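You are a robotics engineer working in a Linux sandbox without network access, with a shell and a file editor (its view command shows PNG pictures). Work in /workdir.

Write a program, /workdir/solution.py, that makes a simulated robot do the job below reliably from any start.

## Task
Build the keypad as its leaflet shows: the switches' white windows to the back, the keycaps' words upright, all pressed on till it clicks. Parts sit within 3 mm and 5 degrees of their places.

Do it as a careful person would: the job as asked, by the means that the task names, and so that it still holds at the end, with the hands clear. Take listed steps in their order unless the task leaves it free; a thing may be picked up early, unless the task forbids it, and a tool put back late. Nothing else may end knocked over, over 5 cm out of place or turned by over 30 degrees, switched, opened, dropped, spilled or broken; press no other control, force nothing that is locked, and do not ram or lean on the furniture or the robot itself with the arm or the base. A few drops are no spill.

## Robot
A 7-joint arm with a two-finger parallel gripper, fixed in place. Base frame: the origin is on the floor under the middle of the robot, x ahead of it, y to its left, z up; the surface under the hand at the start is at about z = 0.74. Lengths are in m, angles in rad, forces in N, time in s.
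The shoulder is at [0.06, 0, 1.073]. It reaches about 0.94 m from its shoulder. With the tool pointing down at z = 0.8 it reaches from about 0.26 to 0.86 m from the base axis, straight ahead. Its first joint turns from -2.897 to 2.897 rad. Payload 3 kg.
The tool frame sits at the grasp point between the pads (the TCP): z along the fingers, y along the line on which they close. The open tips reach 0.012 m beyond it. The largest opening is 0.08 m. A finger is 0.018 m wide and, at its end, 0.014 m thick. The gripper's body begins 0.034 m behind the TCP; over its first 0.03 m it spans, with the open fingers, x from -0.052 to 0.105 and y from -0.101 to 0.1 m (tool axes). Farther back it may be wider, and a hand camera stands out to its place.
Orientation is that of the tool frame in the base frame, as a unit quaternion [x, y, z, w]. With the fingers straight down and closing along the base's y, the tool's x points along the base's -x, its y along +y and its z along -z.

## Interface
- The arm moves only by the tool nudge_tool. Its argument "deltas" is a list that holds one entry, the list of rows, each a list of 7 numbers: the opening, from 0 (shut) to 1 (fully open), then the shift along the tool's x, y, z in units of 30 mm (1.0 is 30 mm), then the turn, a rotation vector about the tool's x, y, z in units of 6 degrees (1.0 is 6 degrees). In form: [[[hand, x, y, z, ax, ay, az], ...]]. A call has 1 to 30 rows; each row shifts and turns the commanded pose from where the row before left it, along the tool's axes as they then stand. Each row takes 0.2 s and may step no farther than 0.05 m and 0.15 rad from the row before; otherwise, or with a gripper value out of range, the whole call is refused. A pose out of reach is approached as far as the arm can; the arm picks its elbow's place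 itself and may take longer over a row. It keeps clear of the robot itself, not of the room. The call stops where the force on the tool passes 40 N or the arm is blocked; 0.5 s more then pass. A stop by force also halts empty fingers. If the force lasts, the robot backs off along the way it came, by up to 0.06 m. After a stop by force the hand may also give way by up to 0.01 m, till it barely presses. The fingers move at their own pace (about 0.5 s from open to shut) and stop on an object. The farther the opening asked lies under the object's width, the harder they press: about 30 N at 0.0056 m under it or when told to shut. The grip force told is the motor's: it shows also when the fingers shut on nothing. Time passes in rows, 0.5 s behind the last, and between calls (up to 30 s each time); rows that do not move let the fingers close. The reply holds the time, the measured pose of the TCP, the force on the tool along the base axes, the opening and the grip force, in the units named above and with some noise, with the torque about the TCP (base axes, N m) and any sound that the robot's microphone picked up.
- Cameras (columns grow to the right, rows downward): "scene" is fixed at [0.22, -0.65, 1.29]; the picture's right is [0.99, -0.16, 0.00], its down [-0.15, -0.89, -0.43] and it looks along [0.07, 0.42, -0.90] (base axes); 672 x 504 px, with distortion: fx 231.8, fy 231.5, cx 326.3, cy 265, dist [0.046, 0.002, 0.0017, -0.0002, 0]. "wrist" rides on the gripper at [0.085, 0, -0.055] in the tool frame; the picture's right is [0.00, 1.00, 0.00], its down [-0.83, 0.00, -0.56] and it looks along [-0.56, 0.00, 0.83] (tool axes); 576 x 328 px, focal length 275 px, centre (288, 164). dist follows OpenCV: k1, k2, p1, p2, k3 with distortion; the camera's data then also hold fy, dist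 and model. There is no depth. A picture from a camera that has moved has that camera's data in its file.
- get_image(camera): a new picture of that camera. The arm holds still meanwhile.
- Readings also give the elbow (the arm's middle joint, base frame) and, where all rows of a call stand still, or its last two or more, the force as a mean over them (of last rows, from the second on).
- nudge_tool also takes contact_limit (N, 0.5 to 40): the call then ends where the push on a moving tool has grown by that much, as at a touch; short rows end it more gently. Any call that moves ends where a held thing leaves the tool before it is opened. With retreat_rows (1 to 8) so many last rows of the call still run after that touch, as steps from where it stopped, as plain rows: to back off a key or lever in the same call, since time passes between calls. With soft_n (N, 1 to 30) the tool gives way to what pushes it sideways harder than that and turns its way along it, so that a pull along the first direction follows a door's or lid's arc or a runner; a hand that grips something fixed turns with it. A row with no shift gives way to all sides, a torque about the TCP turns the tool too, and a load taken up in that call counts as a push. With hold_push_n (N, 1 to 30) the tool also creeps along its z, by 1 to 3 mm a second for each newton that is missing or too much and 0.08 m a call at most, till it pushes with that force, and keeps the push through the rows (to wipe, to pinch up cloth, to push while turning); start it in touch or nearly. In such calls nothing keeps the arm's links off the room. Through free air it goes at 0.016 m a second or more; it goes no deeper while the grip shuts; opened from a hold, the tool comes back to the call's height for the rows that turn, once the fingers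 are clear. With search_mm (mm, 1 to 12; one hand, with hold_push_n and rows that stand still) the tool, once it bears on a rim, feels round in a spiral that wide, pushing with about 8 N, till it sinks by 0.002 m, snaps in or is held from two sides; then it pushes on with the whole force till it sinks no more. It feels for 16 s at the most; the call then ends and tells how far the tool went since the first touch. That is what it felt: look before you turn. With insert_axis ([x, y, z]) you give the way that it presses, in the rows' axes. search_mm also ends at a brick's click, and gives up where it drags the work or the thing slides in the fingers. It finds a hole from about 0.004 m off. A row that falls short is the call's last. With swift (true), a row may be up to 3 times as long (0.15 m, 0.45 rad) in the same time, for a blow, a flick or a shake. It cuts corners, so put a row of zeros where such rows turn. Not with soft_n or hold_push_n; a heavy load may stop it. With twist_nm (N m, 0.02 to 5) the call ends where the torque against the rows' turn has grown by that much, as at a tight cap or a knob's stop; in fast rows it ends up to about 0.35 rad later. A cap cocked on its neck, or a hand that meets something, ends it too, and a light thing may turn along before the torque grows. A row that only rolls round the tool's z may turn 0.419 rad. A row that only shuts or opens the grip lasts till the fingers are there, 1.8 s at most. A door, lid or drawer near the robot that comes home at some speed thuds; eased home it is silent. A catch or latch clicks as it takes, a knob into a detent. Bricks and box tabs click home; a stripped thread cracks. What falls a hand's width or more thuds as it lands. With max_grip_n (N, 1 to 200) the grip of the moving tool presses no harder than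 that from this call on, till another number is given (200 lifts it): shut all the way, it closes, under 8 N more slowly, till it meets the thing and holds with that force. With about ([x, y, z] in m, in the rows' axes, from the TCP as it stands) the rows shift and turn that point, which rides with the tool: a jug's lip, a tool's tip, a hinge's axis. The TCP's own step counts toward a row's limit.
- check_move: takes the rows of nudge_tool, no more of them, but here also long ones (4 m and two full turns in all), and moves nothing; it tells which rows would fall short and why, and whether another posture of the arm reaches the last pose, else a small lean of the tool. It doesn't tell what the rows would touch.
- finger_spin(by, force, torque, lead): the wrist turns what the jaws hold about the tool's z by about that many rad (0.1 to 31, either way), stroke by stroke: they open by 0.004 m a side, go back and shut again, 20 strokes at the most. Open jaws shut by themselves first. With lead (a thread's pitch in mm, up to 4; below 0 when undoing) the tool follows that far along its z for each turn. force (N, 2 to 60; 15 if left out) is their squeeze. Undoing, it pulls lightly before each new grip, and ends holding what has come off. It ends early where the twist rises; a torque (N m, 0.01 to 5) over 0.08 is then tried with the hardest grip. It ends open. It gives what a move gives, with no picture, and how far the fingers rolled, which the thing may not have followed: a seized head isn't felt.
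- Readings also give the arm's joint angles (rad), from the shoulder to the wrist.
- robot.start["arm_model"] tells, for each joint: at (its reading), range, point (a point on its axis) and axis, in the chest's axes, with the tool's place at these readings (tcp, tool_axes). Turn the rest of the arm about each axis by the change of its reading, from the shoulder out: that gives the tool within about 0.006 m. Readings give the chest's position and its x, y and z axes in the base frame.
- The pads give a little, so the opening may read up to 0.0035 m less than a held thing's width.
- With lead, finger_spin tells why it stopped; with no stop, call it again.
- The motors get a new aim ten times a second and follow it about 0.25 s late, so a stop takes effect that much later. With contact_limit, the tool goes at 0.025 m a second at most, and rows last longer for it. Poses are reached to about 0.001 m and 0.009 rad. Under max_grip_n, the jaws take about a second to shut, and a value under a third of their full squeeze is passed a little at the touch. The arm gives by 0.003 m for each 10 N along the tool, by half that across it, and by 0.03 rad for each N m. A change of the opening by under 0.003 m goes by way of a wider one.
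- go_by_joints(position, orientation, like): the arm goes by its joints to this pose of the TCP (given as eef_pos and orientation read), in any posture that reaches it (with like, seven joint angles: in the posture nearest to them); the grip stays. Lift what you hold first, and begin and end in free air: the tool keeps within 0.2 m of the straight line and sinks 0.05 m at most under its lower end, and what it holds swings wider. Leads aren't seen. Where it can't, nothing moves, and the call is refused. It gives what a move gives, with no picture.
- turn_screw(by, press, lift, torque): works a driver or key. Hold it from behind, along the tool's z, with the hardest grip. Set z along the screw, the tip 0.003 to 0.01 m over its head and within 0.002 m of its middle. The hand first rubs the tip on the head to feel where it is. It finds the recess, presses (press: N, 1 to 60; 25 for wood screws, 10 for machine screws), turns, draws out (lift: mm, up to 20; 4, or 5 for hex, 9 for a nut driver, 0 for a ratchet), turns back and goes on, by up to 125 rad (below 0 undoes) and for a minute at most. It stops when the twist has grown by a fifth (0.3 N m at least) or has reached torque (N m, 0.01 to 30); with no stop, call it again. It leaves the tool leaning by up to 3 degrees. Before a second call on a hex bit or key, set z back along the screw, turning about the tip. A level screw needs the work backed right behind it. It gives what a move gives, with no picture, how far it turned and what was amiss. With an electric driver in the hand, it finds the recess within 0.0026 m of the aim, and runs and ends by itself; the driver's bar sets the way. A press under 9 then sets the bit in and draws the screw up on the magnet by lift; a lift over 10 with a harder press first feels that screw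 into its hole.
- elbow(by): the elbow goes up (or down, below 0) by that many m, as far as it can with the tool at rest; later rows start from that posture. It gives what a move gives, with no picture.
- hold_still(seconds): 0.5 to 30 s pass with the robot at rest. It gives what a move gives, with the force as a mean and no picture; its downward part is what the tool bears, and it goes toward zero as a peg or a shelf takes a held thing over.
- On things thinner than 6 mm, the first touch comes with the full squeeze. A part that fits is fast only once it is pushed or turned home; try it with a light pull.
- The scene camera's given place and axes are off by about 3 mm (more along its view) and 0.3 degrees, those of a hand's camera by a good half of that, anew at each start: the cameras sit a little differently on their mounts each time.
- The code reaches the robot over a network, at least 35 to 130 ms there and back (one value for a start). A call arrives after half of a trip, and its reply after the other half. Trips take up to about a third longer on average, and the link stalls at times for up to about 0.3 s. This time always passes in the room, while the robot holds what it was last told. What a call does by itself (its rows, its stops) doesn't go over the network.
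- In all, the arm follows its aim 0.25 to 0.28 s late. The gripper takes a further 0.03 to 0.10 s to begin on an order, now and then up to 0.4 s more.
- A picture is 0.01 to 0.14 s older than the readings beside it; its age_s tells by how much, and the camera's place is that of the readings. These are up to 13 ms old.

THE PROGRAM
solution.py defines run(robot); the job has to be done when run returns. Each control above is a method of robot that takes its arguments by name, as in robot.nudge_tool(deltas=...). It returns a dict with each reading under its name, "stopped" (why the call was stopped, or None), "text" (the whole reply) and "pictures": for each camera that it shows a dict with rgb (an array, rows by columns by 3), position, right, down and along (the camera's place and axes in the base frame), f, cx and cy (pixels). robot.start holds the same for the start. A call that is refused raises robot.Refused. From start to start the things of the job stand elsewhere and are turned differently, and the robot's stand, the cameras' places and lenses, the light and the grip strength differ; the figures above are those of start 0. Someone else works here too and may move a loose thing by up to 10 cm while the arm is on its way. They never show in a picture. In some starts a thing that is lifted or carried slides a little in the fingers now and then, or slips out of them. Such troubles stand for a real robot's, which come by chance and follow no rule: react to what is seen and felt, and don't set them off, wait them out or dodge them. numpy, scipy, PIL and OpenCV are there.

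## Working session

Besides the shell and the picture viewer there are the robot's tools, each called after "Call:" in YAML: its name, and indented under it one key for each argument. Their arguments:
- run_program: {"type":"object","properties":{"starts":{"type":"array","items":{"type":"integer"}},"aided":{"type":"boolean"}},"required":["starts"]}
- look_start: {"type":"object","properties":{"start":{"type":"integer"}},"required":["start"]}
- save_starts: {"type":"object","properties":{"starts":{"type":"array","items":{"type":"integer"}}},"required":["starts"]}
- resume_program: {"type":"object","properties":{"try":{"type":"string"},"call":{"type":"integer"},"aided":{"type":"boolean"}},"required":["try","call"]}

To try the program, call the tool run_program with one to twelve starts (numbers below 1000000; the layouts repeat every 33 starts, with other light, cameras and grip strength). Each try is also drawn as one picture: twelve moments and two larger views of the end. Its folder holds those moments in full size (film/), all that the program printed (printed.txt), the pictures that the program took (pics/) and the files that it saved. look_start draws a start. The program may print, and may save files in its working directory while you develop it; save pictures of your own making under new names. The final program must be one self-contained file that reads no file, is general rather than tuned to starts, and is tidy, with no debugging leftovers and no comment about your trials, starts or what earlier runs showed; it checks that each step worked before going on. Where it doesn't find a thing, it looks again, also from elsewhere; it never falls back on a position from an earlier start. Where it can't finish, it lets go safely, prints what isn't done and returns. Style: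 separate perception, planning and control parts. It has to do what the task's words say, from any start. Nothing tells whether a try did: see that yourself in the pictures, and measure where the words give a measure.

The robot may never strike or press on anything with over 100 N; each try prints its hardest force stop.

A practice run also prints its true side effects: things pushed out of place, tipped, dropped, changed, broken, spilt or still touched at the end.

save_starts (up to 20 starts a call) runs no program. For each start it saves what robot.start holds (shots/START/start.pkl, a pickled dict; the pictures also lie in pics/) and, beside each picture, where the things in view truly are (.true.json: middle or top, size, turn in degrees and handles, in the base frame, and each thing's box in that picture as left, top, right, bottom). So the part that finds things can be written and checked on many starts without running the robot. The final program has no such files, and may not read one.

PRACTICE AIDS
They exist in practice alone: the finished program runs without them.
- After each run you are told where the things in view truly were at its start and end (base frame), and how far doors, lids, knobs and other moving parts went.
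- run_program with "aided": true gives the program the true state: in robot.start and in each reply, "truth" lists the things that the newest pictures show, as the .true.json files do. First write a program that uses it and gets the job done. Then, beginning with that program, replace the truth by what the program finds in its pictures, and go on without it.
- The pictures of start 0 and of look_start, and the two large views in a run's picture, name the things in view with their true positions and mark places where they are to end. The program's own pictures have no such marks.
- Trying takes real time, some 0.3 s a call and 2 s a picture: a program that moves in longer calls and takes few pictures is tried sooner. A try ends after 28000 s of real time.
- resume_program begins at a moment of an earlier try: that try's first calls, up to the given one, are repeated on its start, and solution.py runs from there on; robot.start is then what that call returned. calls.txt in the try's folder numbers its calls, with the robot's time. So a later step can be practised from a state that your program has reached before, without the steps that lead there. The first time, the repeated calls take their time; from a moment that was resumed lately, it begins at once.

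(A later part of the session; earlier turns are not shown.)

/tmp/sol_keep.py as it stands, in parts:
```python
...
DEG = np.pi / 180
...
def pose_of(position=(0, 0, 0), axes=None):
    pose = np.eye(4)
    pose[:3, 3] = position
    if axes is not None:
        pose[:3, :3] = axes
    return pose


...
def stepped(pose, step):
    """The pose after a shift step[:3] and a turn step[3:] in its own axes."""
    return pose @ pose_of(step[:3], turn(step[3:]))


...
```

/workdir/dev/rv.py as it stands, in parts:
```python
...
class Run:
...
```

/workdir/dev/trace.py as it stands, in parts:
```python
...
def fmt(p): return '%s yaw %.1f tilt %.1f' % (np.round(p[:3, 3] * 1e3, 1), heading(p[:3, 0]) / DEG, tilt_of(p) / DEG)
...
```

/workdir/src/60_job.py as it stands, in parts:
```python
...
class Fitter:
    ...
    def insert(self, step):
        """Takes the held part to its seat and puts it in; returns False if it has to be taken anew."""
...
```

```bash
cd /workdir; cat dev/trace.py dev/lg.sh dev/build.sh dev/ed.py dev/core.py dev/rv.py dev/v.py dev/replan.py; ls runs | tail -20
```

```text
# ---- development trace ----
import time as _time, pickle as _pickle, traceback as _tb
np.set_printoptions(suppress=True, linewidth=200, precision=2)
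_jl = open('joints.txt', 'w', buffering=1); _log = open('log.txt', 'w', buffering=1); _S = dict(n=0, pic=0, clock=0, t0=_time.time(), scout=None, kp={}, calls=[])
def L(*a): print('[%4d %4.0fs p%d]' % (_S['n'], _S['clock'], _S['pic']), *a, file=_log)
def fmt(p): return '%s yaw %.1f tilt %.1f' % (np.round(p[:3, 3] * 1e3, 1), heading(p[:3, 0]) / DEG, tilt_of(p) / DEG)
class Spy:
    def __init__(s, robot): s.r = robot; s.start = robot.start; s.Refused = robot.Refused
    def __getattr__(s, k):
        def f(**kw):
            r = getattr(s.r, k)(**kw); _S['n'] += 1; _S['clock'] = r.get('clock', _S['clock']); _S['pic'] += k == 'get_image'
            if 'width' in r: _S['calls'].append((k, kw, {a: b for a, b in r.items() if a not in ('pictures', 'text')})); _S['last'] = r; print(_S['n'], k, len(kw.get('deltas', [[]])[0]), r['clock'], r['eef_pos'], r['joint angles'], r['elbow'], r['width'], r['force'], file=_jl)
            if r.get('heard'): L('   HEARD', r['heard'], r['eef_pos'])
            if 'search_mm' in kw: L('   SEARCH', r['eef_pos'], r['force'], ' | '.join(l for l in r['text'].split('\n') if l.split(':')[0] not in ('clock','eef_pos','orientation','force','mean force','ft_torque','width','grip_force','joint angles','elbow','chest position','chest axes') and not l.startswith('joints allow'))[:300])
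            elif r['stopped']: L('   stopped', r['stopped'][:110], r['eef_pos'], r['force'])
            elif 'short' in r['text']: L('   TEXT', [l for l in r['text'].split('\n') if 'short' in l], r.get('joint angles'))
            elif 'force' in r and np.linalg.norm(r['force']) > 9: L('   FORCE', r['eef_pos'], r['force'])
            if _S.get('verbose') and k != 'get_image': _S['verbose'](r)
            return r
        return f
def wrap(owner, name, after=None, before=None):
    g = globals() if owner is None else None
    old = g[name] if g else getattr(owner, name)
    def new(*a, **k):
        if before: before(*a, **k)
        r = old(*a, **k)
        if after: after(r, *a, **k)
        return r
    if g: g[name] = new
    else: setattr(owner, name, new)
_views = {}
def _pic(v, arm):
    v.no = _S['pic']; _views[v.no] = (v.tool, arm.width); _S['scout'] and _S['kp'].update({v.no: (_S['scout'].place.keypad, _S['scout'].place.done)})
wrap(Arm, 'picture', _pic)
def _fit(r, shape, pose, views, *a, **k):
    import sys
    who = sys._getframe(2).f_code.co_name
    if who in ('pick', 'follow_keypad', 'regard_held', 'get_bearings', 'rise_of'):
        L('  fit', who, [v.no for v in views], 'score %.2f' % r.score, 'moved', step_between(pose, r.pose) * [1e3, 1e3, 1e3, 57.3, 57.3, 57.3])
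wrap(None, 'fit_shape', _fit)
def _conv(r, kind, fit, views):
    o = overlap(kind, fit.pose[None], views)
    L('  seen', kind.name, [v.no for v in views], fmt(fit.pose), 'edge %.2f ov %.2f' % (fit.score, o[0][0] / o[1][0]), 'word %.2f %.2f' % word_match(kind.word, fit.pose, views) if kind.word else '', 'belief %.2f' % r)
wrap(None, 'conviction', _conv)
wrap(None, 'find_base', lambda r, *a: L('  find_base %.2f' % r.score, fmt(r.pose)))
wrap(Scout, 'examine', lambda r, s, kind, lead: r is None and L('  nothing at', lead * 1e3))
wrap(Scout, 'survey', lambda r, s: (L('survey', [v.no for v in s.overview], 'keypad', fmt(s.place.keypad), 'leaflet', fmt(inverse(s.place.frame) @ s.place.leaflet)), _S.update(scout=s),
     cv2.imwrite('relief%d.png' % _S['pic'], cv2.applyColorMap(np.uint8(np.clip((s.place.obstacles().heights.T[::-2, ::2] - BENCH) * 5000, 0, 255)), cv2.COLORMAP_VIRIDIS))))
def _grasp(g, kin, relief, kind, pose, seat, *a):
    if g is None: L('  NO GRASP')
    else: L('  grasp', 'MOUNTS' if g.mounts else 'rest %.0f' % (best_rest(kind, g.hold, g.grip)[0] / DEG), 'hold', kind.holds.index(g.hold), 'r %.3f' % kin.polar(g.tool)[1], 'twist %.0f lean %.0f pitch %.0f askew %.0f open %.1f' % (kin.polar(g.tool)[3] / DEG, 180 - tilt_of(g.tool) / DEG, 180 - tilt_of(g.grip) / DEG, np.linalg.norm(step_between(pose @ g.hold.frame @ g.grip, g.tool)[3:]) / DEG, (g.opening - g.hold.width) * 1e3), 'tip', apply(g.grip, (0, 0, TIP))[[0, 2]] * 1e3)
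    if g is None or not g.mounts:
        sl, _ = relief.window(pose[:3, 3], 0.3); _pickle.dump((relief.frame, sl, relief.heights[sl].astype(np.float32), kind.name, pose, seat), open('plan%d.pkl' % _S['n'], 'wb'))
wrap(None, 'plan_grasp', _grasp)
wrap(Fitter, 'mount', before=lambda s, step: L('STEP', step.name, 'real %.0f' % (_time.time() - _S['t0'])))
wrap(Fitter, 'pick', lambda r, s, sighting, grasp: L('  picked w %.1f' % (s.arm.width * 1e3), 'off', (s.held.grip - grasp.grip)[:3, 3] * 1e3))
wrap(Fitter, 'let_go', before=lambda s: L('  let go', fmt(s.arm.pose), 'F', s.arm.force))
wrap(Fitter, 'press', lambda r, s, step: L('  PRESSED', s.arm.clicked))
wrap(Fitter, 'drag_nearer', before=lambda s, g: L('  DRAG'))
wrap(None, 'rise_of', lambda r, step, keypad, count, views: L('  seated', step.name, '%.1f' % (r * 1e3), 'ov %.2f' % np.divide(*overlap(step.kind, (keypad @ step.seat)[None], views))[0], 'kp', fmt(keypad)))
def _creep0(s, target, *a):
    _S['rows'] = []; R = s.place.keypad[:3, :3]
    _S['verbose'] = lambda r: _S['rows'].append('%.1f,%.1f,%.1f(%.0f,%.0f,%.1f)' % (*((np.array(r['eef_pos']) - target[:3, 3]) @ R * 1e3), *(np.array(r.get('mean force', r['force'])) @ R)))
def _creep1(r, *a): _S['verbose'] = None; _S['rows'] and L('  creep', ' '.join(_S['rows']))
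wrap(Fitter, 'creep', _creep1, _creep0)
_init = Mishap.__init__
def _mis(s, *a): r = _S['last']; L('MISHAP', *a, r['eef_pos'], 'w', r['width'], 'q', r['joint angles']); _init(s, *a)
Mishap.__init__ = _mis
_run = run
def run(robot):
    try: _run(Spy(robot))
    except Exception: L(_tb.format_exc()); print(_tb.format_exc()[-900:])
    L('END real %.0f' % (_time.time() - _S['t0']))
    s = _S['scout']
    if s: _pickle.dump(dict(calls=_S['calls'], kp=_S['kp'], views=_views, mount=s.arm.camera.mount, grey=s.arm.camera.grey, keypad=s.place.keypad, frame=s.place.frame, leaflet=s.place.leaflet, done=s.place.done), open('state.pkl', 'wb'))
#!/bin/bash
# summary of logs
for d in "$@"; do echo "== $d"; grep -E "MISHAP|FORCE|passed its|left the|TEXT|PRESS|DRAG|NO GRASP|pop|thud|nothing at|Error|END|seated.*( inf | -?[2-9]\.[0-9] ov| 1\.[6-9] ov)" /workdir/runs/$d/log.txt | grep -v "fit rise" | cut -c1-${W:-150} | sed 's/ q \[.*//' ; echo "search $(grep -c SEARCH /workdir/runs/$d/log.txt) picks $(grep -c picked /workdir/runs/$d/log.txt) surveys $(grep -c '] survey' /workdir/runs/$d/log.txt) joints $(grep -c go_by /workdir/runs/$d/joints.txt)"; done
cd /workdir; cat src/*.py > solution.py; [ "$1" = final ] || cat dev/trace.py >> solution.py
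python -m py_compile solution.py && rm -rf __pycache__ && wc -l solution.py
def sub(p,*pairs):
    p='/workdir/'+p; s=open(p).read()
    for a,b in pairs:
        assert s.count(a)==1,(p,a,s.count(a))
        s=s.replace(a,b)
    open(p,'w').write(s)
def between(p,a,b,new):
    p='/workdir/'+p; s=open(p).read(); i=s.index(a); j=s.index(b,i) if b else len(s)
    open(p,'w').write(s[:i]+new+s[j:])
import glob,pickle,sys,time,os
for _f in sorted(glob.glob('/workdir/src/*.py')): exec(compile(open(_f).read(),_f,'exec'))
np.set_printoptions(suppress=True,linewidth=200,precision=2)
def draw(v,shape,pose,sc=4,pad=12,gamma=0.7,hiding=(),text=None):
    e=expected_edges(shape,pose,v,hiding)
    c=v.project(apply(pose,shape.corners)); lo=np.clip(c.min(0)-pad,0,[570,320]).astype(int); hi=np.clip(c.max(0)+pad,lo+4,[576,328]).astype(int)
    im=cv2.resize(((v.rgb[lo[1]:hi[1],lo[0]:hi[0],::-1]/255)**gamma*255).astype(np.uint8),None,fx=sc,fy=sc,interpolation=cv2.INTER_CUBIC)
    for p in (e.pixels-lo+.5)*sc-.5: cv2.circle(im,(int(p[0]*16),int(p[1]*16)),12,(0,0,255),-1,cv2.LINE_AA,4)
    if text: cv2.putText(im,text,(2,12),0,0.45,(255,0,255),1)
    return im
def tile(ims,cols,out='/tmp/a.png',cell=None):
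    if cell: ims=[cv2.resize(i,None,fx=min(cell[0]/i.shape[1],cell[1]/i.shape[0]),fy=min(cell[0]/i.shape[1],cell[1]/i.shape[0]),interpolation=cv2.INTER_AREA) for i in ims]
    H=max(i.shape[0] for i in ims); W=max(i.shape[1] for i in ims); g=np.zeros(((len(ims)+cols-1)//cols*H,cols*W,3),np.uint8)
    for k,i in enumerate(ims): g[k//cols*H:k//cols*H+i.shape[0],k%cols*W:k%cols*W+i.shape[1]]=i
    cv2.imwrite(out,g)
def fmt(p): return '%s yaw %.1f tilt %.1f'%(p[:3,3]*1e3,heading(p[:3,0])/DEG,tilt_of(p)/DEG)
def look_pose(target,dist,yaw,pitch):
    R=tool_down(yaw*DEG)@turn(Y*(pitch-55.8)*DEG)
    return pose_of(np.array(target)-R@(CAMERA_AXIS*dist+GIVEN_MOUNT[:3,3]),R)

from core import *
import json
class Run:
    def __init__(s,pat):
        s.dir=sorted(glob.glob('/workdir/runs/'+pat+'*'))[-1]; s.st=pickle.load(open(s.dir+'/state.pkl','rb'))
        s.files=[f for f in sorted(glob.glob(s.dir+'/pics/*_wrist.png'),key=lambda f:int(os.path.basename(f).split('_')[0]))][1:]
        s.cam=Camera(); s.cam.mount=s.st['mount']; s.cam.grey=s.st['grey']
    def __getitem__(s,n):
        f=s.files[n-1]; tool,w=s.st['views'][n]; j=json.load(open(f[:-4]+'.json')); P=tool@GIVEN_MOUNT
        v=View(dict(rgb=cv2.imread(f)[...,::-1],f=j['f'],cx=j['cx'],cy=j['cy'],position=P[:3,3],right=P[:3,0],down=P[:3,1],along=P[:3,2]),w,s.cam); v.no=n; v.j=j; return v
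def bgr(v): return v.rgb[...,::-1].astype(np.uint8)
import sys; sys.path.insert(0,'/workdir/dev')
from rv import *
ims=[]
for a in sys.argv[2:]:
    pat,ns=a.split(':'); R=Run(pat)
    for n in ns.split(','):
        im=np.ascontiguousarray(((R[int(n)].rgb[::-1,::-1,::-1]/255)**.8*255).astype(np.uint8)); cv2.putText(im,pat[-2:]+':'+n,(3,14),0,.5,(0,0,255)); ims.append(im)
tile(ims,int(sys.argv[1]))
from core import *
K=Kinematics(pickle.load(open('/workdir/shots/5/start.pkl','rb')))
KINDS={s.kind.name:s.kind for s in STEPS}
def load(f):
    frame,sl,h,name,pose,seat=pickle.load(open(f,'rb')); R=Relief(frame,BENCH+CLUTTER_HEIGHT); R.heights[sl]=h; return R,KINDS[name],pose,seat
def say(g,kind,pose):
    if g is None: return 'NONE'
    return ' '.join(map(str,['MOUNTS' if g.mounts else 'rest %.0f' % (best_rest(kind, g.hold, g.grip)[0] / DEG), 'hold', kind.holds.index(g.hold), 'r %.3f' % K.polar(g.tool)[1], 'twist %.0f lean %.0f pitch %.0f open %.1f' % (K.polar(g.tool)[3] / DEG, 180 - tilt_of(g.tool) / DEG, 180 - tilt_of(g.grip) / DEG, (g.opening - g.hold.width) * 1e3),'askew',np.round(step_between(pose @ g.hold.frame @ g.grip, g.tool)*[1e3,1e3,1e3,57.3,57.3,57.3])[[1,3,5]], 'tip', apply(g.grip, (0, 0, TIP))[[0, 2]] * 1e3]))
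def show(R,kind,pose,g,size=None):
    sl,pl=R.window(pose[:3,3],size or (.05 if kind.small else .13)); im=cv2.applyColorMap(np.uint8(np.clip((R.heights[sl]-BENCH)*8000,0,255)),cv2.COLORMAP_VIRIDIS); sc=300/im.shape[0]
    im=cv2.resize(im,None,fx=sc,fy=sc,interpolation=cv2.INTER_NEAREST)
    for pts,col in ((apply(pose,kind.shape.points[::2]),(255,255,255)),(apply(g.tool,[q for q in hand_points(g.opening) if q[2]>.012]) if g else [],(0,0,255))):
        for p in pts: c=(R.cells(p)-[sl[0].start,sl[1].start])*sc; cv2.circle(im,(int(c[1]),int(c[0])),1,col,-1)
    return np.ascontiguousarray(im.transpose(1,0,2)[::-1])
if __name__=='__main__':
    ims=[]
    for f in sys.argv[1:]:
        R,kind,pose,seat=load(f); t=time.time(); g=plan_grasp(K,R,kind,pose,seat); print(f.split('/')[-2:],kind.name,'tilt %.0f'%(tilt_of(pose)/DEG),say(g,kind,pose),'%.1fs'%(time.time()-t)); ims.append(show(R,kind,pose,g))
    tile(ims,min(5,len(ims)))
025_start58
026_start67
026_start69
026_start74
026_start75
027_start67
028_start67
029_start67
030_start67
030_start69
031_start67
032_start67
033_start67
033_start70
033_start71
033_start72
033_start74
033_start75
033_start84
033_start87
```

```bash
cd /workdir; cut -c1-230 runs/033_start75/log.txt | grep -v "  creep" | grep -v "fit rise_of" | head -150
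```

```text
[   2    3s p1]   find_base 0.72 [ 610.  -156.4  752. ] yaw -90.0 tilt 0.0
[  13   24s p6]   fit get_bearings [2, 3, 4, 5, 6] score 0.78 moved [-1.07 -0.05  0.    0.    0.   -0.11]
[  25   45s p12] survey [7, 8, 9, 10, 11, 12] keypad [ 609.9 -155.3  752. ] yaw -90.1 tilt 0.0 leaflet [ 36. 252.   0.] yaw 0.0 tilt 0.0
[  25   45s p12] STEP board real 38
[  29   55s p14]   seen board [13, 14] [ 748.2 -208.1  758. ] yaw 143.2 tilt 0.7 edge 0.73 ov 0.88  belief 2.38
[  29   55s p14]   grasp MOUNTS hold 0 r 0.688 twist 158 lean 1 pitch 0 askew 0 open 21.0 tip [36.  -3.2]
[  32   70s p15]   fit pick [15] score 0.75 moved [ 0.23  0.15 -0.3  -0.38  0.18  0.08]
[  32   70s p15]   fit pick [13, 14, 15] score 0.72 moved [ 0.07  0.08 -0.09 -0.33  0.21  0.07]
[  38   80s p15]   picked w 57.6 off [-0.1   0.    0.09]
[  41   88s p16]   fit follow_keypad [16] score 0.64 moved [ 0.44 -0.19  0.    0.   -0.    0.39]
[  41   88s p16]   fit regard_held [16] score 0.38 moved [ 0.44  0.69 -1.97 -0.31 -2.82 -0.98]
[  43   93s p16]    stopped stopped in row 6: the force on the tool passed its limit at 40 N (the readings are from after the stop); the c [0.4294, -0.1912, 0.7529] [-0.5, 0.5, -0.4]
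[  44   94s p16]    stopped stopped in row 1: the force on the tool changed by as much as was asked; the commanded pose now lies on the ro [0.4294, -0.1912, 0.7528] [1.1, 0.4, 0.0]
[  44   94s p16]   let go [ 429.4 -191.2  752.8] yaw 90.9 tilt 177.0 F [1.1 0.4 0. ]
[  50  104s p18]   seen board [17, 18] [ 429.2 -154.2  743.2] yaw -89.8 tilt 1.4 edge 0.80 ov 0.87  belief 2.74
[  50  104s p18]   grasp MOUNTS hold 0 r 0.400 twist -67 lean 1 pitch 0 askew 0 open 7.0 tip [ 0. -2.]
[  52  111s p19]   fit pick [19] score 0.82 moved [ 0.17  0.21  0.17 -0.   -0.11 -0.03]
[  52  111s p19]   fit pick [17, 18, 19] score 0.77 moved [ 0.09  0.11  0.13  0.24 -0.09  0.  ]
[  58  120s p19]    stopped stopped in row 5: the held thing left the tool; the commanded pose is now the measured one [0.4302, -0.1544, 0.7748] [0.2, -0.1, -0.2]
[  58  120s p19] MISHAP the fingers do not hold the board as they should [0.4302, -0.1544, 0.7748] w 0.0308 q [-0.248, 0.311, -0.089, 2.674, 0.332, 0.164, 0.915]
[  59  121s p19]   let go [ 430.2 -154.3  774.8] yaw 89.8 tilt 178.5 F [ 0.05 -0.02  0.05]
[  75  148s p26]   fit follow_keypad [26] score 0.80 moved [-0.26  0.06  0.    0.   -0.   -0.02]
[  75  148s p26] survey [20, 21, 22, 23, 24, 25] keypad [ 610. -155.  752.] yaw -90.1 tilt 0.0 leaflet [ 36. 252.   0.] yaw 0.0 tilt 0.0
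[  75  148s p26] STEP board real 107
[  81  159s p28]   seen board [27, 28] [ 433.6 -154.2  743.4] yaw -88.9 tilt 1.4 edge 0.80 ov 0.84  belief 2.74
[  81  159s p28]   grasp MOUNTS hold 0 r 0.400 twist 112 lean 1 pitch 0 askew 0 open 7.0 tip [-12.   -2.6]
[  84  171s p29]   fit pick [29] score 0.82 moved [-0.32  0.01 -0.24 -0.11 -0.23 -0.04]
[  84  171s p29]   fit pick [27, 28, 29] score 0.79 moved [-0.04  0.   -0.09 -0.03 -0.15 -0.02]
[  91  180s p29]   picked w 57.1 off [ 0.77  0.   -0.57]
[  92  183s p29]    HEARD thud [0.4849, -0.1445, 0.8801]
[  92  183s p29]    stopped stopped in row 7: the held thing left the tool; the commanded pose is now the measured one [0.4849, -0.1445, 0.8801] [-0.3, -0.7, -0.5]
[  92  183s p29] MISHAP the arm was stopped on its way [0.4849, -0.1445, 0.8801] w 0.0191 q [-0.454, 0.065, 0.124, 2.571, -0.016, 0.508, -1.885]
[  93  184s p29]   let go [ 484.9 -144.5  880.1] yaw -90.1 tilt 179.8 F [-0.21  0.03  0.09]
[ 109  210s p36]   fit follow_keypad [36] score 0.76 moved [ 0.07 -0.06  0.    0.   -0.   -0.01]
[ 109  210s p36] survey [30, 31, 32, 33, 34, 35] keypad [ 609.9 -155.1  752. ] yaw -90.1 tilt 0.0 leaflet [ 36. 252.   0.] yaw 0.0 tilt 0.0
[ 109  210s p36] STEP board real 143
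[ 113  219s p38]   seen board [37, 38] [ 491.6 -154.9  743. ] yaw -90.6 tilt 1.4 edge 0.81 ov 0.82  belief 2.79
[ 113  219s p38]   grasp MOUNTS hold 0 r 0.459 twist 109 lean 1 pitch 0 askew 0 open 7.0 tip [ 0. -2.]
[ 116  231s p39]   fit pick [39] score 0.80 moved [-0.29  0.14  0.35 -0.28 -0.11  0.  ]
[ 116  231s p39]   fit pick [37, 38, 39] score 0.78 moved [-0.18  0.07  0.3  -0.09 -0.06  0.02]
[ 123  241s p39]    stopped stopped in row 5: the held thing left the tool; the commanded pose is now the measured one [0.4921, -0.1547, 0.7724] [1.5, 0.3, 1.5]
[ 123  241s p39] MISHAP the fingers do not hold the board as they should [0.4921, -0.1547, 0.7724] w 0.0302 q [-0.777, 0.435, 0.344, 2.48, -0.457, 0.283, -1.588]
[ 124  242s p39]   let go [ 491.9 -155.2  772.5] yaw -90.3 tilt 178.8 F [-0.22 -0.16  0.18]
[ 141  270s p46]   fit follow_keypad [46] score 0.79 moved [ 0.12  0.06  0.    0.   -0.    0.04]
[ 141  270s p46] survey [40, 41, 42, 43, 44, 45] keypad [ 610.  -155.2  752. ] yaw -90.1 tilt 0.0 leaflet [ 36. 252.   0.] yaw 0.0 tilt 0.0
[ 141  270s p46] STEP board real 178
[ 145  278s p48]   seen board [47, 48] [ 491.  -154.5  743.3] yaw -90.3 tilt 1.4 edge 0.81 ov 0.78  belief 2.80
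[ 145  278s p48]   grasp MOUNTS hold 0 r 0.454 twist 108 lean 1 pitch 0 askew 0 open 7.0 tip [-12.   -2.6]
[ 149  292s p49]   fit pick [49] score 0.84 moved [-0.33  0.13 -0.29 -0.14 -0.1  -0.05]
[ 149  292s p49]   fit pick [47, 48, 49] score 0.80 moved [-0.05  0.08 -0.12 -0.04 -0.08 -0.02]
[ 151  295s p49]    stopped stopped in row 8: the force on the tool changed by as much as was asked; the commanded pose now lies on the ro [0.4917, -0.1429, 0.7527] [0.0, -1.2, -0.2]
[ 157  302s p49]   picked w 57.0 off [0.04 0.   0.89]
[ 159  304s p50]   fit follow_keypad [50] score 0.77 moved [ 0.31 -0.49  0.    0.   -0.    0.02]
[ 159  304s p50]   fit regard_held [50] score 0.75 moved [-0.87 -0.01  0.23  0.09 -0.11 -0.09]
[ 170  320s p50]    SEARCH [0.6105, -0.1431, 0.772] [-0.6, -0.5, 0.6] the tool went since the first touch: [-0.001, 0.0018, -0.0122] | stops so far: 1, the hardest at 40 N | stopped in row 3: it sank and bears again, or is held fr
[ 174  325s p50]   let go [ 610.5 -143.3  771.9] yaw -89.8 tilt 179.5 F [-2.72  0.41  7.49]
[ 178  332s p51]   fit follow_keypad [51] score 0.71 moved [-0.    0.24  0.    0.    0.   -0.04]
[ 178  332s p51]   seated board 0.3 ov 0.90 kp [ 610.2 -155.2  752. ] yaw -90.1 tilt 0.0
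[ 192  356s p58]   fit follow_keypad [58] score 0.64 moved [ 0.28  0.14  0.    0.    0.   -0.03]
[ 192  356s p58] survey [52, 53, 54, 55, 56, 57] keypad [ 610.4 -155.5  752. ] yaw -90.1 tilt 0.0 leaflet [ 36. 252.   0.] yaw 0.0 tilt 0.0
[ 192  356s p58] STEP plate real 235
[ 196  365s p60]   seen plate [59, 60] [ 808.9 -154.1  756.9] yaw -89.7 tilt 0.3 edge 0.91 ov 0.81  belief 3.04
[ 196  365s p60]   grasp rest 0 hold 0 r 0.764 twist 102 lean 6 pitch 0 askew 6 open 7.0 tip [ 0.   -3.78]
[ 199  378s p61]   fit pick [61] score 0.85 moved [-0.1  -0.15 -0.12 -0.35 -0.02 -0.  ]
[ 199  378s p61]   fit pick [59, 60, 61] score 0.87 moved [-0.04 -0.09 -0.04 -0.36 -0.06 -0.04]
[ 201  381s p61]    stopped stopped in row 9: the force on the tool changed by as much as was asked; the commanded pose now lies on the ro [0.8078, -0.1535, 0.7711] [0.2, 0.5, -0.3]
[ 202  382s p61]    stopped stopped in row 3: the force on the tool changed by as much as was asked; the commanded pose now lies on the ro [0.8073, -0.1535, 0.7696] [0.4, 0.6, -0.5]
[ 203  383s p61]    stopped stopped in row 2: the force on the tool changed by as much as was asked; the commanded pose now lies on the ro [0.8078, -0.1531, 0.7691] [-0.9, -0.6, 0.7]
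[ 203  383s p61] MISHAP the fingers met something beside the plate [0.8078, -0.1531, 0.7691] w 0.065 q [-0.347, 1.054, 0.199, 1.255, -0.227, 0.754, -1.665]
[ 223  413s p68]   fit follow_keypad [68] score 0.67 moved [-0.21  0.1   0.   -0.    0.   -0.04]
[ 223  413s p68] survey [62, 63, 64, 65, 66, 67] keypad [ 610.5 -155.3  752. ] yaw -90.2 tilt 0.0 leaflet [ 36. 252.   0.] yaw 0.0 tilt 0.0
[ 223  413s p68] STEP plate real 269
[ 227  422s p70]   seen plate [69, 70] [ 809.  -154.2  756.8] yaw -89.7 tilt 0.3 edge 0.91 ov 0.89  belief 3.30
[ 227  422s p70]   grasp rest 0 hold 0 r 0.756 twist -78 lean 2 pitch 0 askew 2 open 21.0 tip [ 0.   -3.81]
[ 229  429s p71]   fit pick [71] score 0.91 moved [ 0.02 -0.14  0.09 -0.33 -0.   -0.03]
[ 229  429s p71]   fit pick [69, 70, 71] score 0.90 moved [ 0.02 -0.09  0.05 -0.26 -0.01 -0.01]
[ 231  433s p71]    stopped stopped in row 9: the force on the tool changed by as much as was asked; the commanded pose now lies on the ro [0.8001, -0.1543, 0.7679] [-0.8, -0.9, -0.7]
[ 232  434s p71]    stopped stopped in row 2: the force on the tool changed by as much as was asked; the commanded pose now lies on the ro [0.8002, -0.1545, 0.7683] [0.2, -0.5, 0.7]
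[ 232  434s p71] MISHAP the fingers met something beside the plate [0.8002, -0.1545, 0.7683] w 0.0802 q [-0.086, 1.061, -0.175, 1.22, 0.213, 0.843, 1.26]
[ 248  462s p78]   fit follow_keypad [78] score 0.66 moved [-0.17 -0.16  0.   -0.    0.    0.02]
[ 248  462s p78] survey [72, 73, 74, 75, 76, 77] keypad [ 610.3 -155.1  752. ] yaw -90.2 tilt 0.0 leaflet [ 36. 252.   0.] yaw 0.0 tilt 0.0
[ 248  462s p78] STEP plate real 299
[ 252  471s p80]   seen plate [79, 80] [ 809.  -154.1  757.2] yaw -89.7 tilt 0.3 edge 0.90 ov 0.84  belief 3.12
[ 252  471s p80]   grasp rest 0 hold 0 r 0.763 twist -77 lean 4 pitch 0 askew 4 open 15.0 tip [15.  -3.3]
[ 254  478s p81]   fit pick [81] score 0.93 moved [ 0.11 -0.09 -0.34 -0.28  0.01 -0.03]
[ 254  478s p81]   fit pick [79, 80, 81] score 0.89 moved [ 0.02 -0.04 -0.19 -0.36  0.07 -0.01]
[ 256  481s p81]    stopped stopped in row 8: the force on the tool changed by as much as was asked; the commanded pose now lies on the ro [0.8056, -0.1702, 0.7691] [-0.9, 0.3, 0.9]
[ 261  488s p81]   picked w 56.6 off [ 0.11  0.   -0.39]
[ 263  493s p81]    stopped stopped in row 7: the force on the tool changed by as much as was asked; the commanded pose now lies on the ro [0.4754, -0.1848, 0.7549] [0.0, 0.6, 1.0]
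[ 264  494s p81]    stopped stopped in row 2: the force on the tool changed by as much as was asked; the commanded pose now lies on the ro [0.4744, -0.1858, 0.7549] [-0.2, 0.6, 0.3]
[ 264  494s p81]   let go [ 474.4 -185.8  754.9] yaw 90.0 tilt 179.9 F [-0.2  0.6  0.3]
[ 270  505s p83]   seen plate [82, 83] [ 474.1 -170.3  745.2] yaw -90.1 tilt 0.0 edge 0.91 ov 0.56  belief 2.18
[ 270  505s p83]   grasp MOUNTS hold 0 r 0.448 twist -68 lean 0 pitch 0 askew 0 open 7.0 tip [ 0.  -3.2]
[ 272  512s p84]   fit pick [84] score 0.93 moved [-0.12  0.19  0.26  0.06 -0.02  0.01]
[ 272  512s p84]   fit pick [82, 83, 84] score 0.90 moved [-0.04  0.12  0.13  0.12 -0.05 -0.  ]
[ 278  520s p84]   picked w 57.0 off [-0.28  0.   -0.4 ]
[ 280  522s p85]   fit follow_keypad [85] score 0.78 moved [0.63 0.13 0.   0.   0.   0.06]
[ 280  522s p85]   fit regard_held [85] score 0.82 moved [-0.37 -0.02 -0.04  0.05 -0.07 -0.22]
[ 292  538s p85]    HEARD snap [0.6101, -0.1551, 0.7757]
[ 292  538s p85]   let go [ 610.1 -155.1  775.7] yaw 90.2 tilt 179.8 F [-2.34  0.54  0.6 ]
[ 296  545s p86]   fit follow_keypad [86] score 0.70 moved [ 0.26 -0.36  0.    0.    0.    0.1 ]
[ 296  545s p86]   seated plate 0.7 ov 0.89 kp [ 609.9 -155.4  752. ] yaw -90.1 tilt 0.0
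[ 310  568s p93]   fit follow_keypad [93] score 0.71 moved [-0.34  0.31  0.    0.    0.   -0.04]
[ 310  568s p93] survey [87, 88, 89, 90, 91, 92] keypad [ 610.2 -155.   752. ] yaw -90.1 tilt 0.0 leaflet [ 36. 252.   0.] yaw 0.0 tilt 0.0
[ 310  568s p93] STEP switch for the red key real 370
[ 314  577s p95]   seen switch [94, 95] [ 532.1 -231.9  750.1] yaw -100.8 tilt 0.0 edge 0.80 ov 0.79  belief 2.73
[ 314  577s p95]   grasp MOUNTS hold 0 r 0.528 twist -74 lean 0 pitch 0 askew 0 open 7.0 tip [ 7.  -0.2]
[ 316  584s p96]   fit pick [96] score 0.80 moved [ 0.52 -0.01 -0.79 -1.09  0.95 -0.17]
[ 316  584s p96]   fit pick [94, 95, 96] score 0.78 moved [ 0.01 -0.   -0.13 -0.    0.   -0.03]
[ 323  593s p96]   picked w 14.7 off [0.34 0.   0.32]
[ 325  595s p97]   fit follow_keypad [97] score 0.70 moved [ 0.81 -0.03  0.    0.   -0.    0.22]
[ 325  595s p97]   fit regard_held [97] score 0.59 moved [-0.5   0.11 -0.    0.    0.    0.  ]
[ 334  607s p97]    HEARD snap [0.5939, -0.1082, 0.7811]
[ 334  607s p97]   let go [ 593.9 -108.2  781.1] yaw 90.0 tilt 179.9 F [-0.63  0.41  3.43]
[ 338  614s p98]   fit follow_keypad [98] score 0.67 moved [-0.93  0.16  0.   -0.    0.   -0.21]
[ 338  614s p98]   seated switch for the red key 0.3 ov 0.82 kp [ 610.4 -154.9  752. ] yaw -90.1 tilt 0.0
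[ 338  614s p98] STEP switch for the white key real 403
[ 342  622s p100]   seen switch [99, 100] [582.4 136.1 749.3] yaw -55.5 tilt 0.0 edge 0.81 ov 0.79  belief 2.78
[ 342  622s p100]   grasp MOUNTS hold 0 r 0.542 twist -69 lean 0 pitch 0 askew 0 open 7.0 tip [ 7.  -0.2]
[ 344  633s p101]   fit pick [101] score 0.70 moved [ 0.43 -0.1  -0.3  -1.44  0.61 -0.02]
[ 344  633s p101]   fit pick [99, 100, 101] score 0.80 moved [ 0.02 -0.04  0.15 -0.    0.    0.17]
[ 350  641s p101]   picked w 14.7 off [0.19 0.   0.17]
[ 352  645s p102]   fit follow_keypad [102] score 0.74 moved [ 0.87 -0.49  0.    0.   -0.    0.11]
[ 352  645s p102]   fit regard_held [102] score 0.57 moved [-0.47  0.13 -0.   -0.02 -0.    0.01]
[ 363  660s p102]    HEARD snap [0.626, -0.1197, 0.7801]
[ 363  660s p102]   let go [ 626.  -119.7  780.1] yaw 90.0 tilt 179.8 F [ 1.31 -0.16  2.46]
[ 367  666s p103]   fit follow_keypad [103] score 0.61 moved [-0.53  0.3   0.   -0.    0.   -0.2 ]
[ 367  666s p103]   seated switch for the white key 0.4 ov 0.75 kp [ 610.2 -155.3  752. ] yaw -90.2 tilt 0.0
[ 367  666s p103] STEP switch for the green key real 438
[ 371  675s p105]   seen switch [104, 105] [531.8 109.6 749.4] yaw -71.3 tilt 0.0 edge 0.70 ov 0.79  belief 2.27
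[ 371  675s p105]   grasp MOUNTS hold 0 r 0.485 twist -84 lean 0 pitch 0 askew 0 open 7.0 tip [ 7.  -0.2]
[ 373  686s p106]   fit pick [106] score 0.81 moved [ 0.28 -0.13 -0.16 -0.14  0.68  0.21]
[ 373  686s p106]   fit pick [104, 105, 106] score 0.72 moved [-0.   -0.09  0.19 -0.    0.    0.13]
[ 380  695s p106]   picked w 14.6 off [-0.06  0.   -0.06]
[ 382  699s p107]   fit follow_keypad [107] score 0.73 moved [0.45 0.06 0.   0.   0.   0.23]
[ 382  699s p107]   fit regard_held [107] score 0.68 moved [-0.23  0.07 -0.    0.   -0.   -0.  ]
[ 394  715s p107]    HEARD snap [0.5941, -0.13, 0.7801]
[ 394  715s p107]   let go [ 594.1 -130.   780.1] yaw 89.8 tilt 179.7 F [-0.72  0.63  3.4 ]
[ 398  722s p108]   fit follow_keypad [108] score 0.59 moved [-0.84  0.02  0.   -0.    0.   -0.17]
[ 398  722s p108]   seated switch for the green key 0.4 ov 0.89 kp [ 610.3 -154.9  752. ] yaw -90.1 tilt 0.0
[ 398  722s p108] STEP switch for the purple key real 474
[ 402  730s p110]   seen switch [109, 110] [724.3 153.5 749.8] yaw -35.0 tilt 0.0 edge 0.75 ov 0.77  belief 2.51
[ 402  730s p110]   grasp MOUNTS hold 0 r 0.687 twist -48 lean 0 pitch 0 askew 0 open 7.0 tip [ 7.  -0.2]
[ 404  744s p111]   fit pick [111] score 0.81 moved [ 0.21  0.01 -0.36 -0.65  0.77  0.38]
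[ 404  744s p111]   fit pick [109, 110, 111] score 0.76 moved [-0.    0.01 -0.04 -0.    0.    0.18]
[ 411  753s p111]   picked w 14.7 off [ 0.61  0.   -0.28]
[ 413  757s p112]   fit follow_keypad [112] score 0.69 moved [ 0.62 -0.38  0.    0.    0.    0.12]
[ 413  757s p112]   fit regard_held [112] score 0.53 moved [-0.46  0.26  0.   -0.02  0.    0.01]
[ 426  773s p112]    HEARD snap [0.6261, -0.1415, 0.7802]
[ 426  773s p112]   let go [ 626.1 -141.5  780.2] yaw 89.9 tilt 179.6 F [-0.43  0.54  3.12]
```

```bash
cd /workdir; grep -l "left the tool" runs/*/log.txt runs/*/printed.txt 2>/dev/null; for f in runs/*/log.txt; do echo $f; grep -E "STEP (board|plate|switch for the red)|grasp|picked|left the tool|regard_held" $f | awk '/STEP switch/{exit} {print}' | cut -c1-150 | grep -v STEP; done 2>/dev/null | tail -120
```

```text
runs/025_start58/log.txt
runs/033_start75/log.txt
runs/033_start87/log.txt
[ 243  511s p62]   grasp MOUNTS hold 0 r 0.514 twist 160 lean 0 pitch 0 askew 0 open 7.0 tip [ 0.  -0.1]
[ 251  529s p63]   picked w 14.9 off [0.43 0.   0.12]
[ 254  538s p64]   fit regard_held [64] score 0.54 moved [ 0.65  0.23  0.   -0.01  0.01  0.  ]
runs/025_start58/log.txt
[  33   59s p14]   grasp rest 0 hold 9 r 0.691 twist -67 lean 1 pitch 0 askew 0 open 7.0 tip [ 0.  11.5]
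[  42   76s p15]   picked w 4.8 off [ 1.    0.   -0.62]
[  51   99s p17]   grasp MOUNTS hold 0 r 0.510 twist 47 lean 1 pitch 0 askew 0 open 7.0 tip [-45.   -3.2]
[  60  119s p18]   picked w 57.1 off [-1.64  0.   -0.19]
[  61  122s p18]    stopped stopped in row 13: the held thing left the tool; the commanded pose is now the measured one [0.4698, 0.1458, 0.85] [-1.4, 
    if grasp.mounts and self.insert(step):
runs/026_start67/log.txt
[  28   54s p14]   grasp MOUNTS hold 0 r 0.659 twist -73 lean 0 pitch 0 askew 0 open 7.0 tip [ 0.  -3.2]
[  34   67s p15]   picked w 57.0 off [-0.12  0.   -0.23]
[  36   70s p16]   fit regard_held [16] score 0.80 moved [ 0.24  0.03  0.26 -0.06 -0.04 -0.14]
runs/026_start69/log.txt
[  30   58s p15]   grasp rest 0 hold 4 r 0.693 twist 99 lean 3 pitch 12 askew 0 open 7.0 tip [-0.31 11.53]
[  40   82s p16]   picked w 4.7 off [ 0.17  0.   -0.58]
[  49   99s p18]   grasp MOUNTS hold 0 r 0.383 twist 119 lean 1 pitch 0 askew 0 open 7.0 tip [ 0. -2.]
[  59  122s p19]   picked w 57.2 off [-0.69  0.    0.18]
[  61  126s p20]   fit regard_held [20] score 0.69 moved [-0.45 -0.12  0.63 -0.26 -0.35  0.19]
runs/026_start74/log.txt
[  30   55s p14]   grasp MOUNTS hold 0 r 0.663 twist 96 lean 7 pitch 0 askew 0 open 7.0 tip [ 0.  -3.2]
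[  40   78s p15]   picked w 56.6 off [-0.81  0.   -0.48]
[  42   84s p16]   fit regard_held [16] score 0.77 moved [ 0.4  -0.16  0.43  0.58 -0.18 -0.  ]
runs/026_start75/log.txt
[  28   53s p14]   grasp rest 0 hold 2 r 0.670 twist 10 lean 1 pitch 0 askew 0 open 7.0 tip [0. 7.]
[  53  101s p23]   grasp MOUNTS hold 0 r 0.688 twist 159 lean 1 pitch 0 askew 0 open 21.0 tip [36.  -3.2]
[  63  127s p24]   picked w 57.7 off [-0.19  0.    0.37]
[  66  136s p25]   fit regard_held [25] score 0.23 moved [ 0.69 -0.17 -1.21  0.52 -0.44 -0.2 ]
[  74  150s p27]   grasp MOUNTS hold 0 r 0.437 twist 110 lean 1 pitch 0 askew 0 open 7.0 tip [ 0.  -2.6]
[  82  171s p28]   picked w 56.8 off [-0.21  0.    0.31]
[  84  173s p29]   fit regard_held [29] score 0.72 moved [-1.04 -0.1  -0.2   0.06  0.1  -0.  ]
runs/030_start67/log.txt
[  28   54s p14]   grasp MOUNTS hold 0 r 0.659 twist -73 lean 0 pitch 0 askew 0 open 7.0 tip [ 0.  -3.2]
[  34   65s p15]   picked w 56.9 off [ 0.4   0.   -0.21]
[  36   68s p16]   fit regard_held [16] score 0.78 moved [ 0.42 -0.03  0.4  -0.01  0.31 -0.02]
runs/030_start69/log.txt
[  31   59s p15]   grasp rest 0 hold 4 r 0.693 twist 99 lean 3 pitch 12 askew 0 open 7.0 tip [-0.31 11.53]
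[  41   80s p16]   picked w 4.8 off [0.05 0.   0.15]
[  49   96s p18]   grasp MOUNTS hold 0 r 0.383 twist -61 lean 1 pitch 0 askew 0 open 7.0 tip [ 0. -2.]
[  58  114s p19]   picked w 56.9 off [-0.03  0.    0.12]
[  60  117s p20]   fit regard_held [20] score 0.78 moved [-0.52  0.15  0.27  0.09  0.07 -0.16]
[  98  180s p30]   grasp MOUNTS hold 0 r 0.706 twist -86 lean 0 pitch 0 askew 0 open 7.0 tip [ 0.  -3.2]
[ 106  195s p31]   picked w 56.9 off [-0.09  0.   -0.42]
[ 108  198s p32]   fit regard_held [32] score 0.79 moved [-0.22  0.18  0.12 -0.35  0.14 -0.23]
runs/033_start67/log.txt
[  30   59s p14]   grasp MOUNTS hold 0 r 0.658 twist -73 lean 0 pitch 0 askew 0 open 7.0 tip [ 0.  -3.2]
[  36   73s p15]   picked w 56.9 off [-0.14  0.    0.11]
[  38   76s p16]   fit regard_held [16] score 0.78 moved [-0.14 -0.03  0.08  0.11 -0.08  0.06]
[  81  141s p26]   grasp MOUNTS hold 0 r 0.739 twist 105 lean 0 pitch 0 askew 0 open 15.0 tip [ 0.  -3.2]
[ 108  193s p36]   grasp MOUNTS hold 0 r 0.736 twist 104 lean 0 pitch 0 askew 0 open 15.0 tip [-12.   -3.2]
[ 119  214s p37]   picked w 56.8 off [0.42 0.   0.94]
[ 121  217s p38]   fit regard_held [38] score 0.64 moved [ 0.63 -0.02  0.9  -1.28  0.17 -0.08]
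runs/033_start70/log.txt
[  30   59s p14]   grasp MOUNTS hold 0 r 0.472 twist 54 lean 1 pitch 0 askew 0 open 7.0 tip [ 0.  -2.6]
[  39   80s p15]   picked w 56.9 off [ 0.57  0.   -0.03]
[  41   86s p16]   fit regard_held [16] score 0.82 moved [ 0.05 -0.03  0.32  0.9  -0.16 -0.27]
[  83  150s p26]   grasp MOUNTS hold 0 r 0.781 twist 99 lean 0 pitch 0 askew 0 open 21.0 tip [ 0.  -3.2]
[  91  169s p27]   picked w 57.0 off [-0.2   0.   -0.47]
[  93  172s p28]   fit regard_held [28] score 0.71 moved [ 0.16  0.03  0.1  -0.2  -0.25 -0.09]
runs/033_start71/log.txt
[  28   53s p14]   grasp rest 0 hold 10 r 0.792 twist 181 lean 3 pitch 18 askew 0 open 7.0 tip [ 0.93 10.15]
[  38   79s p15]   picked w 4.8 off [0.4  0.   0.52]
[  47  100s p17]   grasp MOUNTS hold 0 r 0.501 twist 75 lean 1 pitch 0 askew 0 open 7.0 tip [-12.  -2.]
[  54  118s p18]   picked w 56.9 off [ 0.3   0.   -0.57]
[  56  121s p19]   fit regard_held [19] score 0.68 moved [ 0.51 -0.21  0.14 -0.31 -0.36  0.24]
[ 101  187s p29]   grasp MOUNTS hold 0 r 0.796 twist -80 lean 0 pitch 0 askew 0 open 15.0 tip [ 0.  -3.2]
[ 110  205s p30]   picked w 57.0 off [-0.62  0.   -0.6 ]
[ 112  209s p31]   fit regard_held [31] score 0.80 moved [ 0.12  0.33 -0.22 -0.63  0.03 -0.06]
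runs/033_start72/log.txt
[  31   56s p15]   grasp MOUNTS hold 0 r 0.738 twist 177 lean 1 pitch 0 askew 0 open 21.0 tip [-24.   -3.2]
[  42   81s p16]   picked w 56.8 off [-0.62  0.    0.57]
[  44   85s p17]   fit regard_held [17] score 0.45 moved [ 0.57 -0.12  0.46  0.11 -2.32 -0.16]
[  76  139s p27]   grasp MOUNTS hold 0 r 0.797 twist 97 lean 0 pitch 0 askew 0 open 21.0 tip [-12.   -3.2]
[ 102  189s p37]   grasp MOUNTS hold 0 r 0.798 twist 98 lean 0 pitch 0 askew 0 open 21.0 tip [ 0.  -2.6]
[ 108  206s p38]   picked w 57.1 off [-0.06  0.   -0.02]
[ 110  209s p39]   fit regard_held [39] score 0.73 moved [ 0.62  0.07  0.21 -0.24 -0.42 -0.51]
runs/033_start74/log.txt
[  31   57s p14]   grasp MOUNTS hold 0 r 0.663 twist 96 lean 7 pitch 0 askew 0 open 7.0 tip [ 0.  -3.2]
[  40   80s p15]   picked w 56.9 off [ 0.18  0.   -0.96]
[  42   86s p16]   fit regard_held [16] score 0.77 moved [ 0.8  -0.19  0.73  0.74 -0.38  0.15]
[  89  156s p26]   grasp MOUNTS hold 0 r 0.762 twist -78 lean 0 pitch 0 askew 0 open 7.0 tip [ 0.  -3.2]
[  98  172s p27]   picked w 57.0 off [-0.38  0.   -0.11]
[ 100  175s p28]   fit regard_held [28] score 0.75 moved [-0.09 -0.13  0.41  0.6   0.39  0.01]
runs/033_start75/log.txt
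[  29   55s p14]   grasp MOUNTS hold 0 r 0.688 twist 158 lean 1 pitch 0 askew 0 open 21.0 tip [36.  -3.2]
[  38   80s p15]   picked w 57.6 off [-0.1   0.    0.09]
[  41   88s p16]   fit regard_held [16] score 0.38 moved [ 0.44  0.69 -1.97 -0.31 -2.82 -0.98]
[  50  104s p18]   grasp MOUNTS hold 0 r 0.400 twist -67 lean 1 pitch 0 askew 0 open 7.0 tip [ 0. -2.]
[  58  120s p19]    stopped stopped in row 5: the held thing left the tool; the commanded pose is now the measured one [0.4302, -0.1544, 0.7748] [0.2,
[  81  159s p28]   grasp MOUNTS hold 0 r 0.400 twist 112 lean 1 pitch 0 askew 0 open 7.0 tip [-12.   -2.6]
[  91  180s p29]   picked w 57.1 off [ 0.77  0.   -0.57]
[  92  183s p29]    stopped stopped in row 7: the held thing left the tool; the commanded pose is now the measured one [0.4849, -0.1445, 0.8801] [-0.3
[ 113  219s p38]   grasp MOUNTS hold 0 r 0.459 twist 109 lean 1 pitch 0 askew 0 open 7.0 tip [ 0. -2.]
[ 123  241s p39]    stopped stopped in row 5: the held thing left the tool; the commanded pose is now the measured one [0.4921, -0.1547, 0.7724] [1.5,
[ 145  278s p48]   grasp MOUNTS hold 0 r 0.454 twist 108 lean 1 pitch 0 askew 0 open 7.0 tip [-12.   -2.6]
[ 157  302s p49]   picked w 57.0 off [0.04 0.   0.89]
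[ 159  304s p50]   fit regard_held [50] score 0.75 moved [-0.87 -0.01  0.23  0.09 -0.11 -0.09]
[ 196  365s p60]   grasp rest 0 hold 0 r 0.764 twist 102 lean 6 pitch 0 askew 6 open 7.0 tip [ 0.   -3.78]
[ 227  422s p70]   grasp rest 0 hold 0 r 0.756 twist -78 lean 2 pitch 0 askew 2 open 21.0 tip [ 0.   -3.81]
[ 252  471s p80]   grasp rest 0 hold 0 r 0.763 twist -77 lean 4 pitch 0 askew 4 open 15.0 tip [15.  -3.3]
[ 261  488s p81]   picked w 56.6 off [ 0.11  0.   -0.39]
[ 270  505s p83]   grasp MOUNTS hold 0 r 0.448 twist -68 lean 0 pitch 0 askew 0 open 7.0 tip [ 0.  -3.2]
[ 278  520s p84]   picked w 57.0 off [-0.28  0.   -0.4 ]
[ 280  522s p85]   fit regard_held [85] score 0.82 moved [-0.37 -0.02 -0.04  0.05 -0.07 -0.22]
runs/033_start84/log.txt
[  30   56s p15]   grasp rest 0 hold 3 r 0.774 twist -32 lean 1 pitch 0 askew 0 open 7.0 tip [ 0. 10.]
[  36   72s p16]   picked w 4.6 off [ 0.33  0.   -0.14]
[  45   88s p18]   grasp MOUNTS hold 0 r 0.438 twist -84 lean 2 pitch 0 askew 0 open 7.0 tip [-12.  -2.]
[  72  138s p28]   grasp MOUNTS hold 0 r 0.437 twist 94 lean 1 pitch 0 askew 0 open 7.0 tip [-24.   -2.6]
[  79  156s p29]   picked w 56.8 off [0.32 0.   0.2 ]
[  81  158s p30]   fit regard_held [30] score 0.65 moved [ 0.29 -0.07  0.04 -0.12 -0.07  0.11]
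[ 122  221s p40]   grasp rest 0 hold 0 r 0.817 twist 93 lean 6 pitch 0 askew 5 open 7.0 tip [-60.    -3.78]
[ 180  343s p56]   grasp rest 0 hold 0 r 0.818 twist -88 lean 7 pitch 0 askew 5 open 7.0 tip [-45.    -3.78]
runs/033_start87/log.txt
[  32   62s p14]   grasp MOUNTS hold 0 r 0.720 twist -12 lean 1 pitch 0 askew 0 open 7.0 tip [ 0.  -2.6]
[  39   78s p15]   picked w 56.9 off [-0.16  0.   -0.07]
[  42   83s p16]   fit regard_held [16] score 0.81 moved [ 0.24  0.1   0.39 -0.69 -0.26  0.34]
[  43   85s p16]    stopped stopped in row 6: the held thing left the tool; the commanded pose is now the measured one [0.5841, 0.2927, 0.8267] [-0.9,
[  70  143s p27]   grasp rest 0 hold 3 r 0.629 twist -14 lean 9 pitch 12 askew 0 open 7.0 tip [-3.25 12.16]
```

```bash
cd /workdir/dev; cat > /tmp/c.py <<'E'
import sys; sys.path.insert(0,'/workdir/dev')
from rv import *
R=Run('033_start75'); C=R.st['calls']
def P(r): return pose_of(r['eef_pos'],Rotation.from_quat(r['orientation']).as_matrix())
for i,(k,kw,r) in enumerate(C):
    if 38<=i+1<=46 or 56<=i+1<=59:
        print(i+1,k,{a:b for a,b in kw.items() if a!='deltas'},r['clock'],r['eef_pos'],r['joint angles'],r['width'],r['grip_force'],r['stopped'])
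        if i+1 in(42,43):
            p=P(C[i-1][2])
            for row in kw['deltas'][0]:
                p=stepped(p,np.r_[np.array(row[1:4])*.03,np.array(row[4:])*6*DEG]); print('      ',fmt(p))
E
python /tmp/c.py
```

```text
38 nudge_tool {'max_grip_n': 30} 117.9 [0.429, -0.1541, 0.7535] [-0.295, 0.386, -0.035, 2.653, 0.361, 0.108, 0.885] 0.0571 24.9 None
39 nudge_tool {} 119.6 [0.4302, -0.1544, 0.7748] [-0.248, 0.311, -0.089, 2.674, 0.332, 0.164, 0.915] 0.0308 0.1 stopped in row 5: the held thing left the tool; the commanded pose is now the measured one
40 nudge_tool {} 121.0 [0.4302, -0.1543, 0.7748] [-0.246, 0.312, -0.089, 2.674, 0.33, 0.166, 0.915] 0.0 24.1 None
41 nudge_tool {} 122.0 [0.4302, -0.1543, 0.7748] [-0.246, 0.312, -0.089, 2.674, 0.33, 0.166, 0.915] 0.006 0.1 None
42 nudge_tool {} 123.5 [0.4297, -0.1537, 0.8002] [-0.19, 0.222, -0.159, 2.698, 0.265, 0.232, 0.969] 0.006 0.2 None
       [ 430.2 -154.3  779.8] yaw 89.8 tilt 178.5
       [ 430.21 -154.31  784.8 ] yaw 89.8 tilt 178.5
       [ 430.21 -154.31  789.8 ] yaw 89.8 tilt 178.5
       [ 430.22 -154.32  794.8 ] yaw 89.8 tilt 178.5
       [ 430.22 -154.32  799.8 ] yaw 89.8 tilt 178.5
43 nudge_tool {} 128.8 [0.4175, -0.3255, 0.9548] [-0.368, 0.075, -0.323, 2.271, -0.164, 1.005, -0.59] 0.0799 0.2 None
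       [ 429.31 -153.18  810.3 ] yaw 89.8 tilt 178.4
       [ 430.47 -161.59  817.92] yaw 94.6 tilt 178.8
       [ 431.45 -170.1   825.54] yaw 99.3 tilt 178.6
       [ 432.23 -178.7   833.16] yaw 104.1 tilt 178.1
       [ 432.83 -187.38  840.78] yaw 108.8 tilt 177.4
       [ 433.24 -196.14  848.4 ] yaw 113.5 tilt 176.6
       [ 433.45 -204.97  856.02] yaw 118.2 tilt 175.8
       [ 433.46 -213.88  863.64] yaw 122.9 tilt 175.0
       [ 433.27 -222.85  871.26] yaw 127.6 tilt 174.2
       [ 432.88 -231.89  878.88] yaw 132.3 tilt 173.3
       [ 432.28 -240.98  886.5 ] yaw 137.0 tilt 172.5
       [ 431.47 -250.12  894.12] yaw 141.7 tilt 171.7
       [ 430.46 -259.32  901.74] yaw 146.4 tilt 170.8
       [ 429.23 -268.56  909.36] yaw 151.1 tilt 170.0
       [ 427.79 -277.84  916.98] yaw 155.8 tilt 169.2
       [ 426.13 -287.15  924.6 ] yaw 160.6 tilt 168.3
       [ 424.25 -296.49  932.22] yaw 165.3 tilt 167.5
       [ 422.16 -305.86  939.84] yaw 170.2 tilt 166.6
       [ 419.84 -315.25  947.46] yaw 175.0 tilt 165.8
       [ 417.31 -324.66  955.08] yaw 179.9 tilt 165.0
       [ 417.31 -324.66  955.08] yaw 179.9 tilt 165.0
       [ 417.31 -324.66  955.08] yaw 179.9 tilt 165.0
       [ 417.31 -324.66  955.08] yaw 179.9 tilt 165.0
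44 nudge_tool {} 132.3 [0.4174, -0.1152, 0.9532] [-0.169, -0.197, -0.113, 2.583, -0.112, 1.012, -0.206] 0.0799 0.0 None
45 nudge_tool {} 136.2 [0.4381, 0.0845, 0.9556] [0.066, -0.164, 0.134, 2.539, 0.082, 1.025, 0.145] 0.0799 0.1 None
46 nudge_tool {} 139.1 [0.6747, 0.0856, 0.9765] [0.045, 0.316, 0.099, 1.899, -0.035, 0.93, 0.161] 0.0799 0.1 None
56 nudge_tool {} 172.0 [0.4334, -0.142, 0.7726] [-0.473, 0.314, 0.089, 2.681, -0.019, 0.159, -1.957] 0.0654 0.0 None
57 nudge_tool {'contact_limit': 3} 174.2 [0.4335, -0.1431, 0.7527] [-0.44, 0.386, 0.054, 2.66, -0.042, 0.106, -1.937] 0.0654 0.0 None
58 nudge_tool {} 175.2 [0.4335, -0.1431, 0.7527] [-0.44, 0.386, 0.056, 2.66, -0.042, 0.106, -1.937] 0.0654 0.1 None
59 nudge_tool {} 176.2 [0.4335, -0.1431, 0.7527] [-0.44, 0.386, 0.056, 2.66, -0.042, 0.106, -1.937] 0.0654 0.0 None
```

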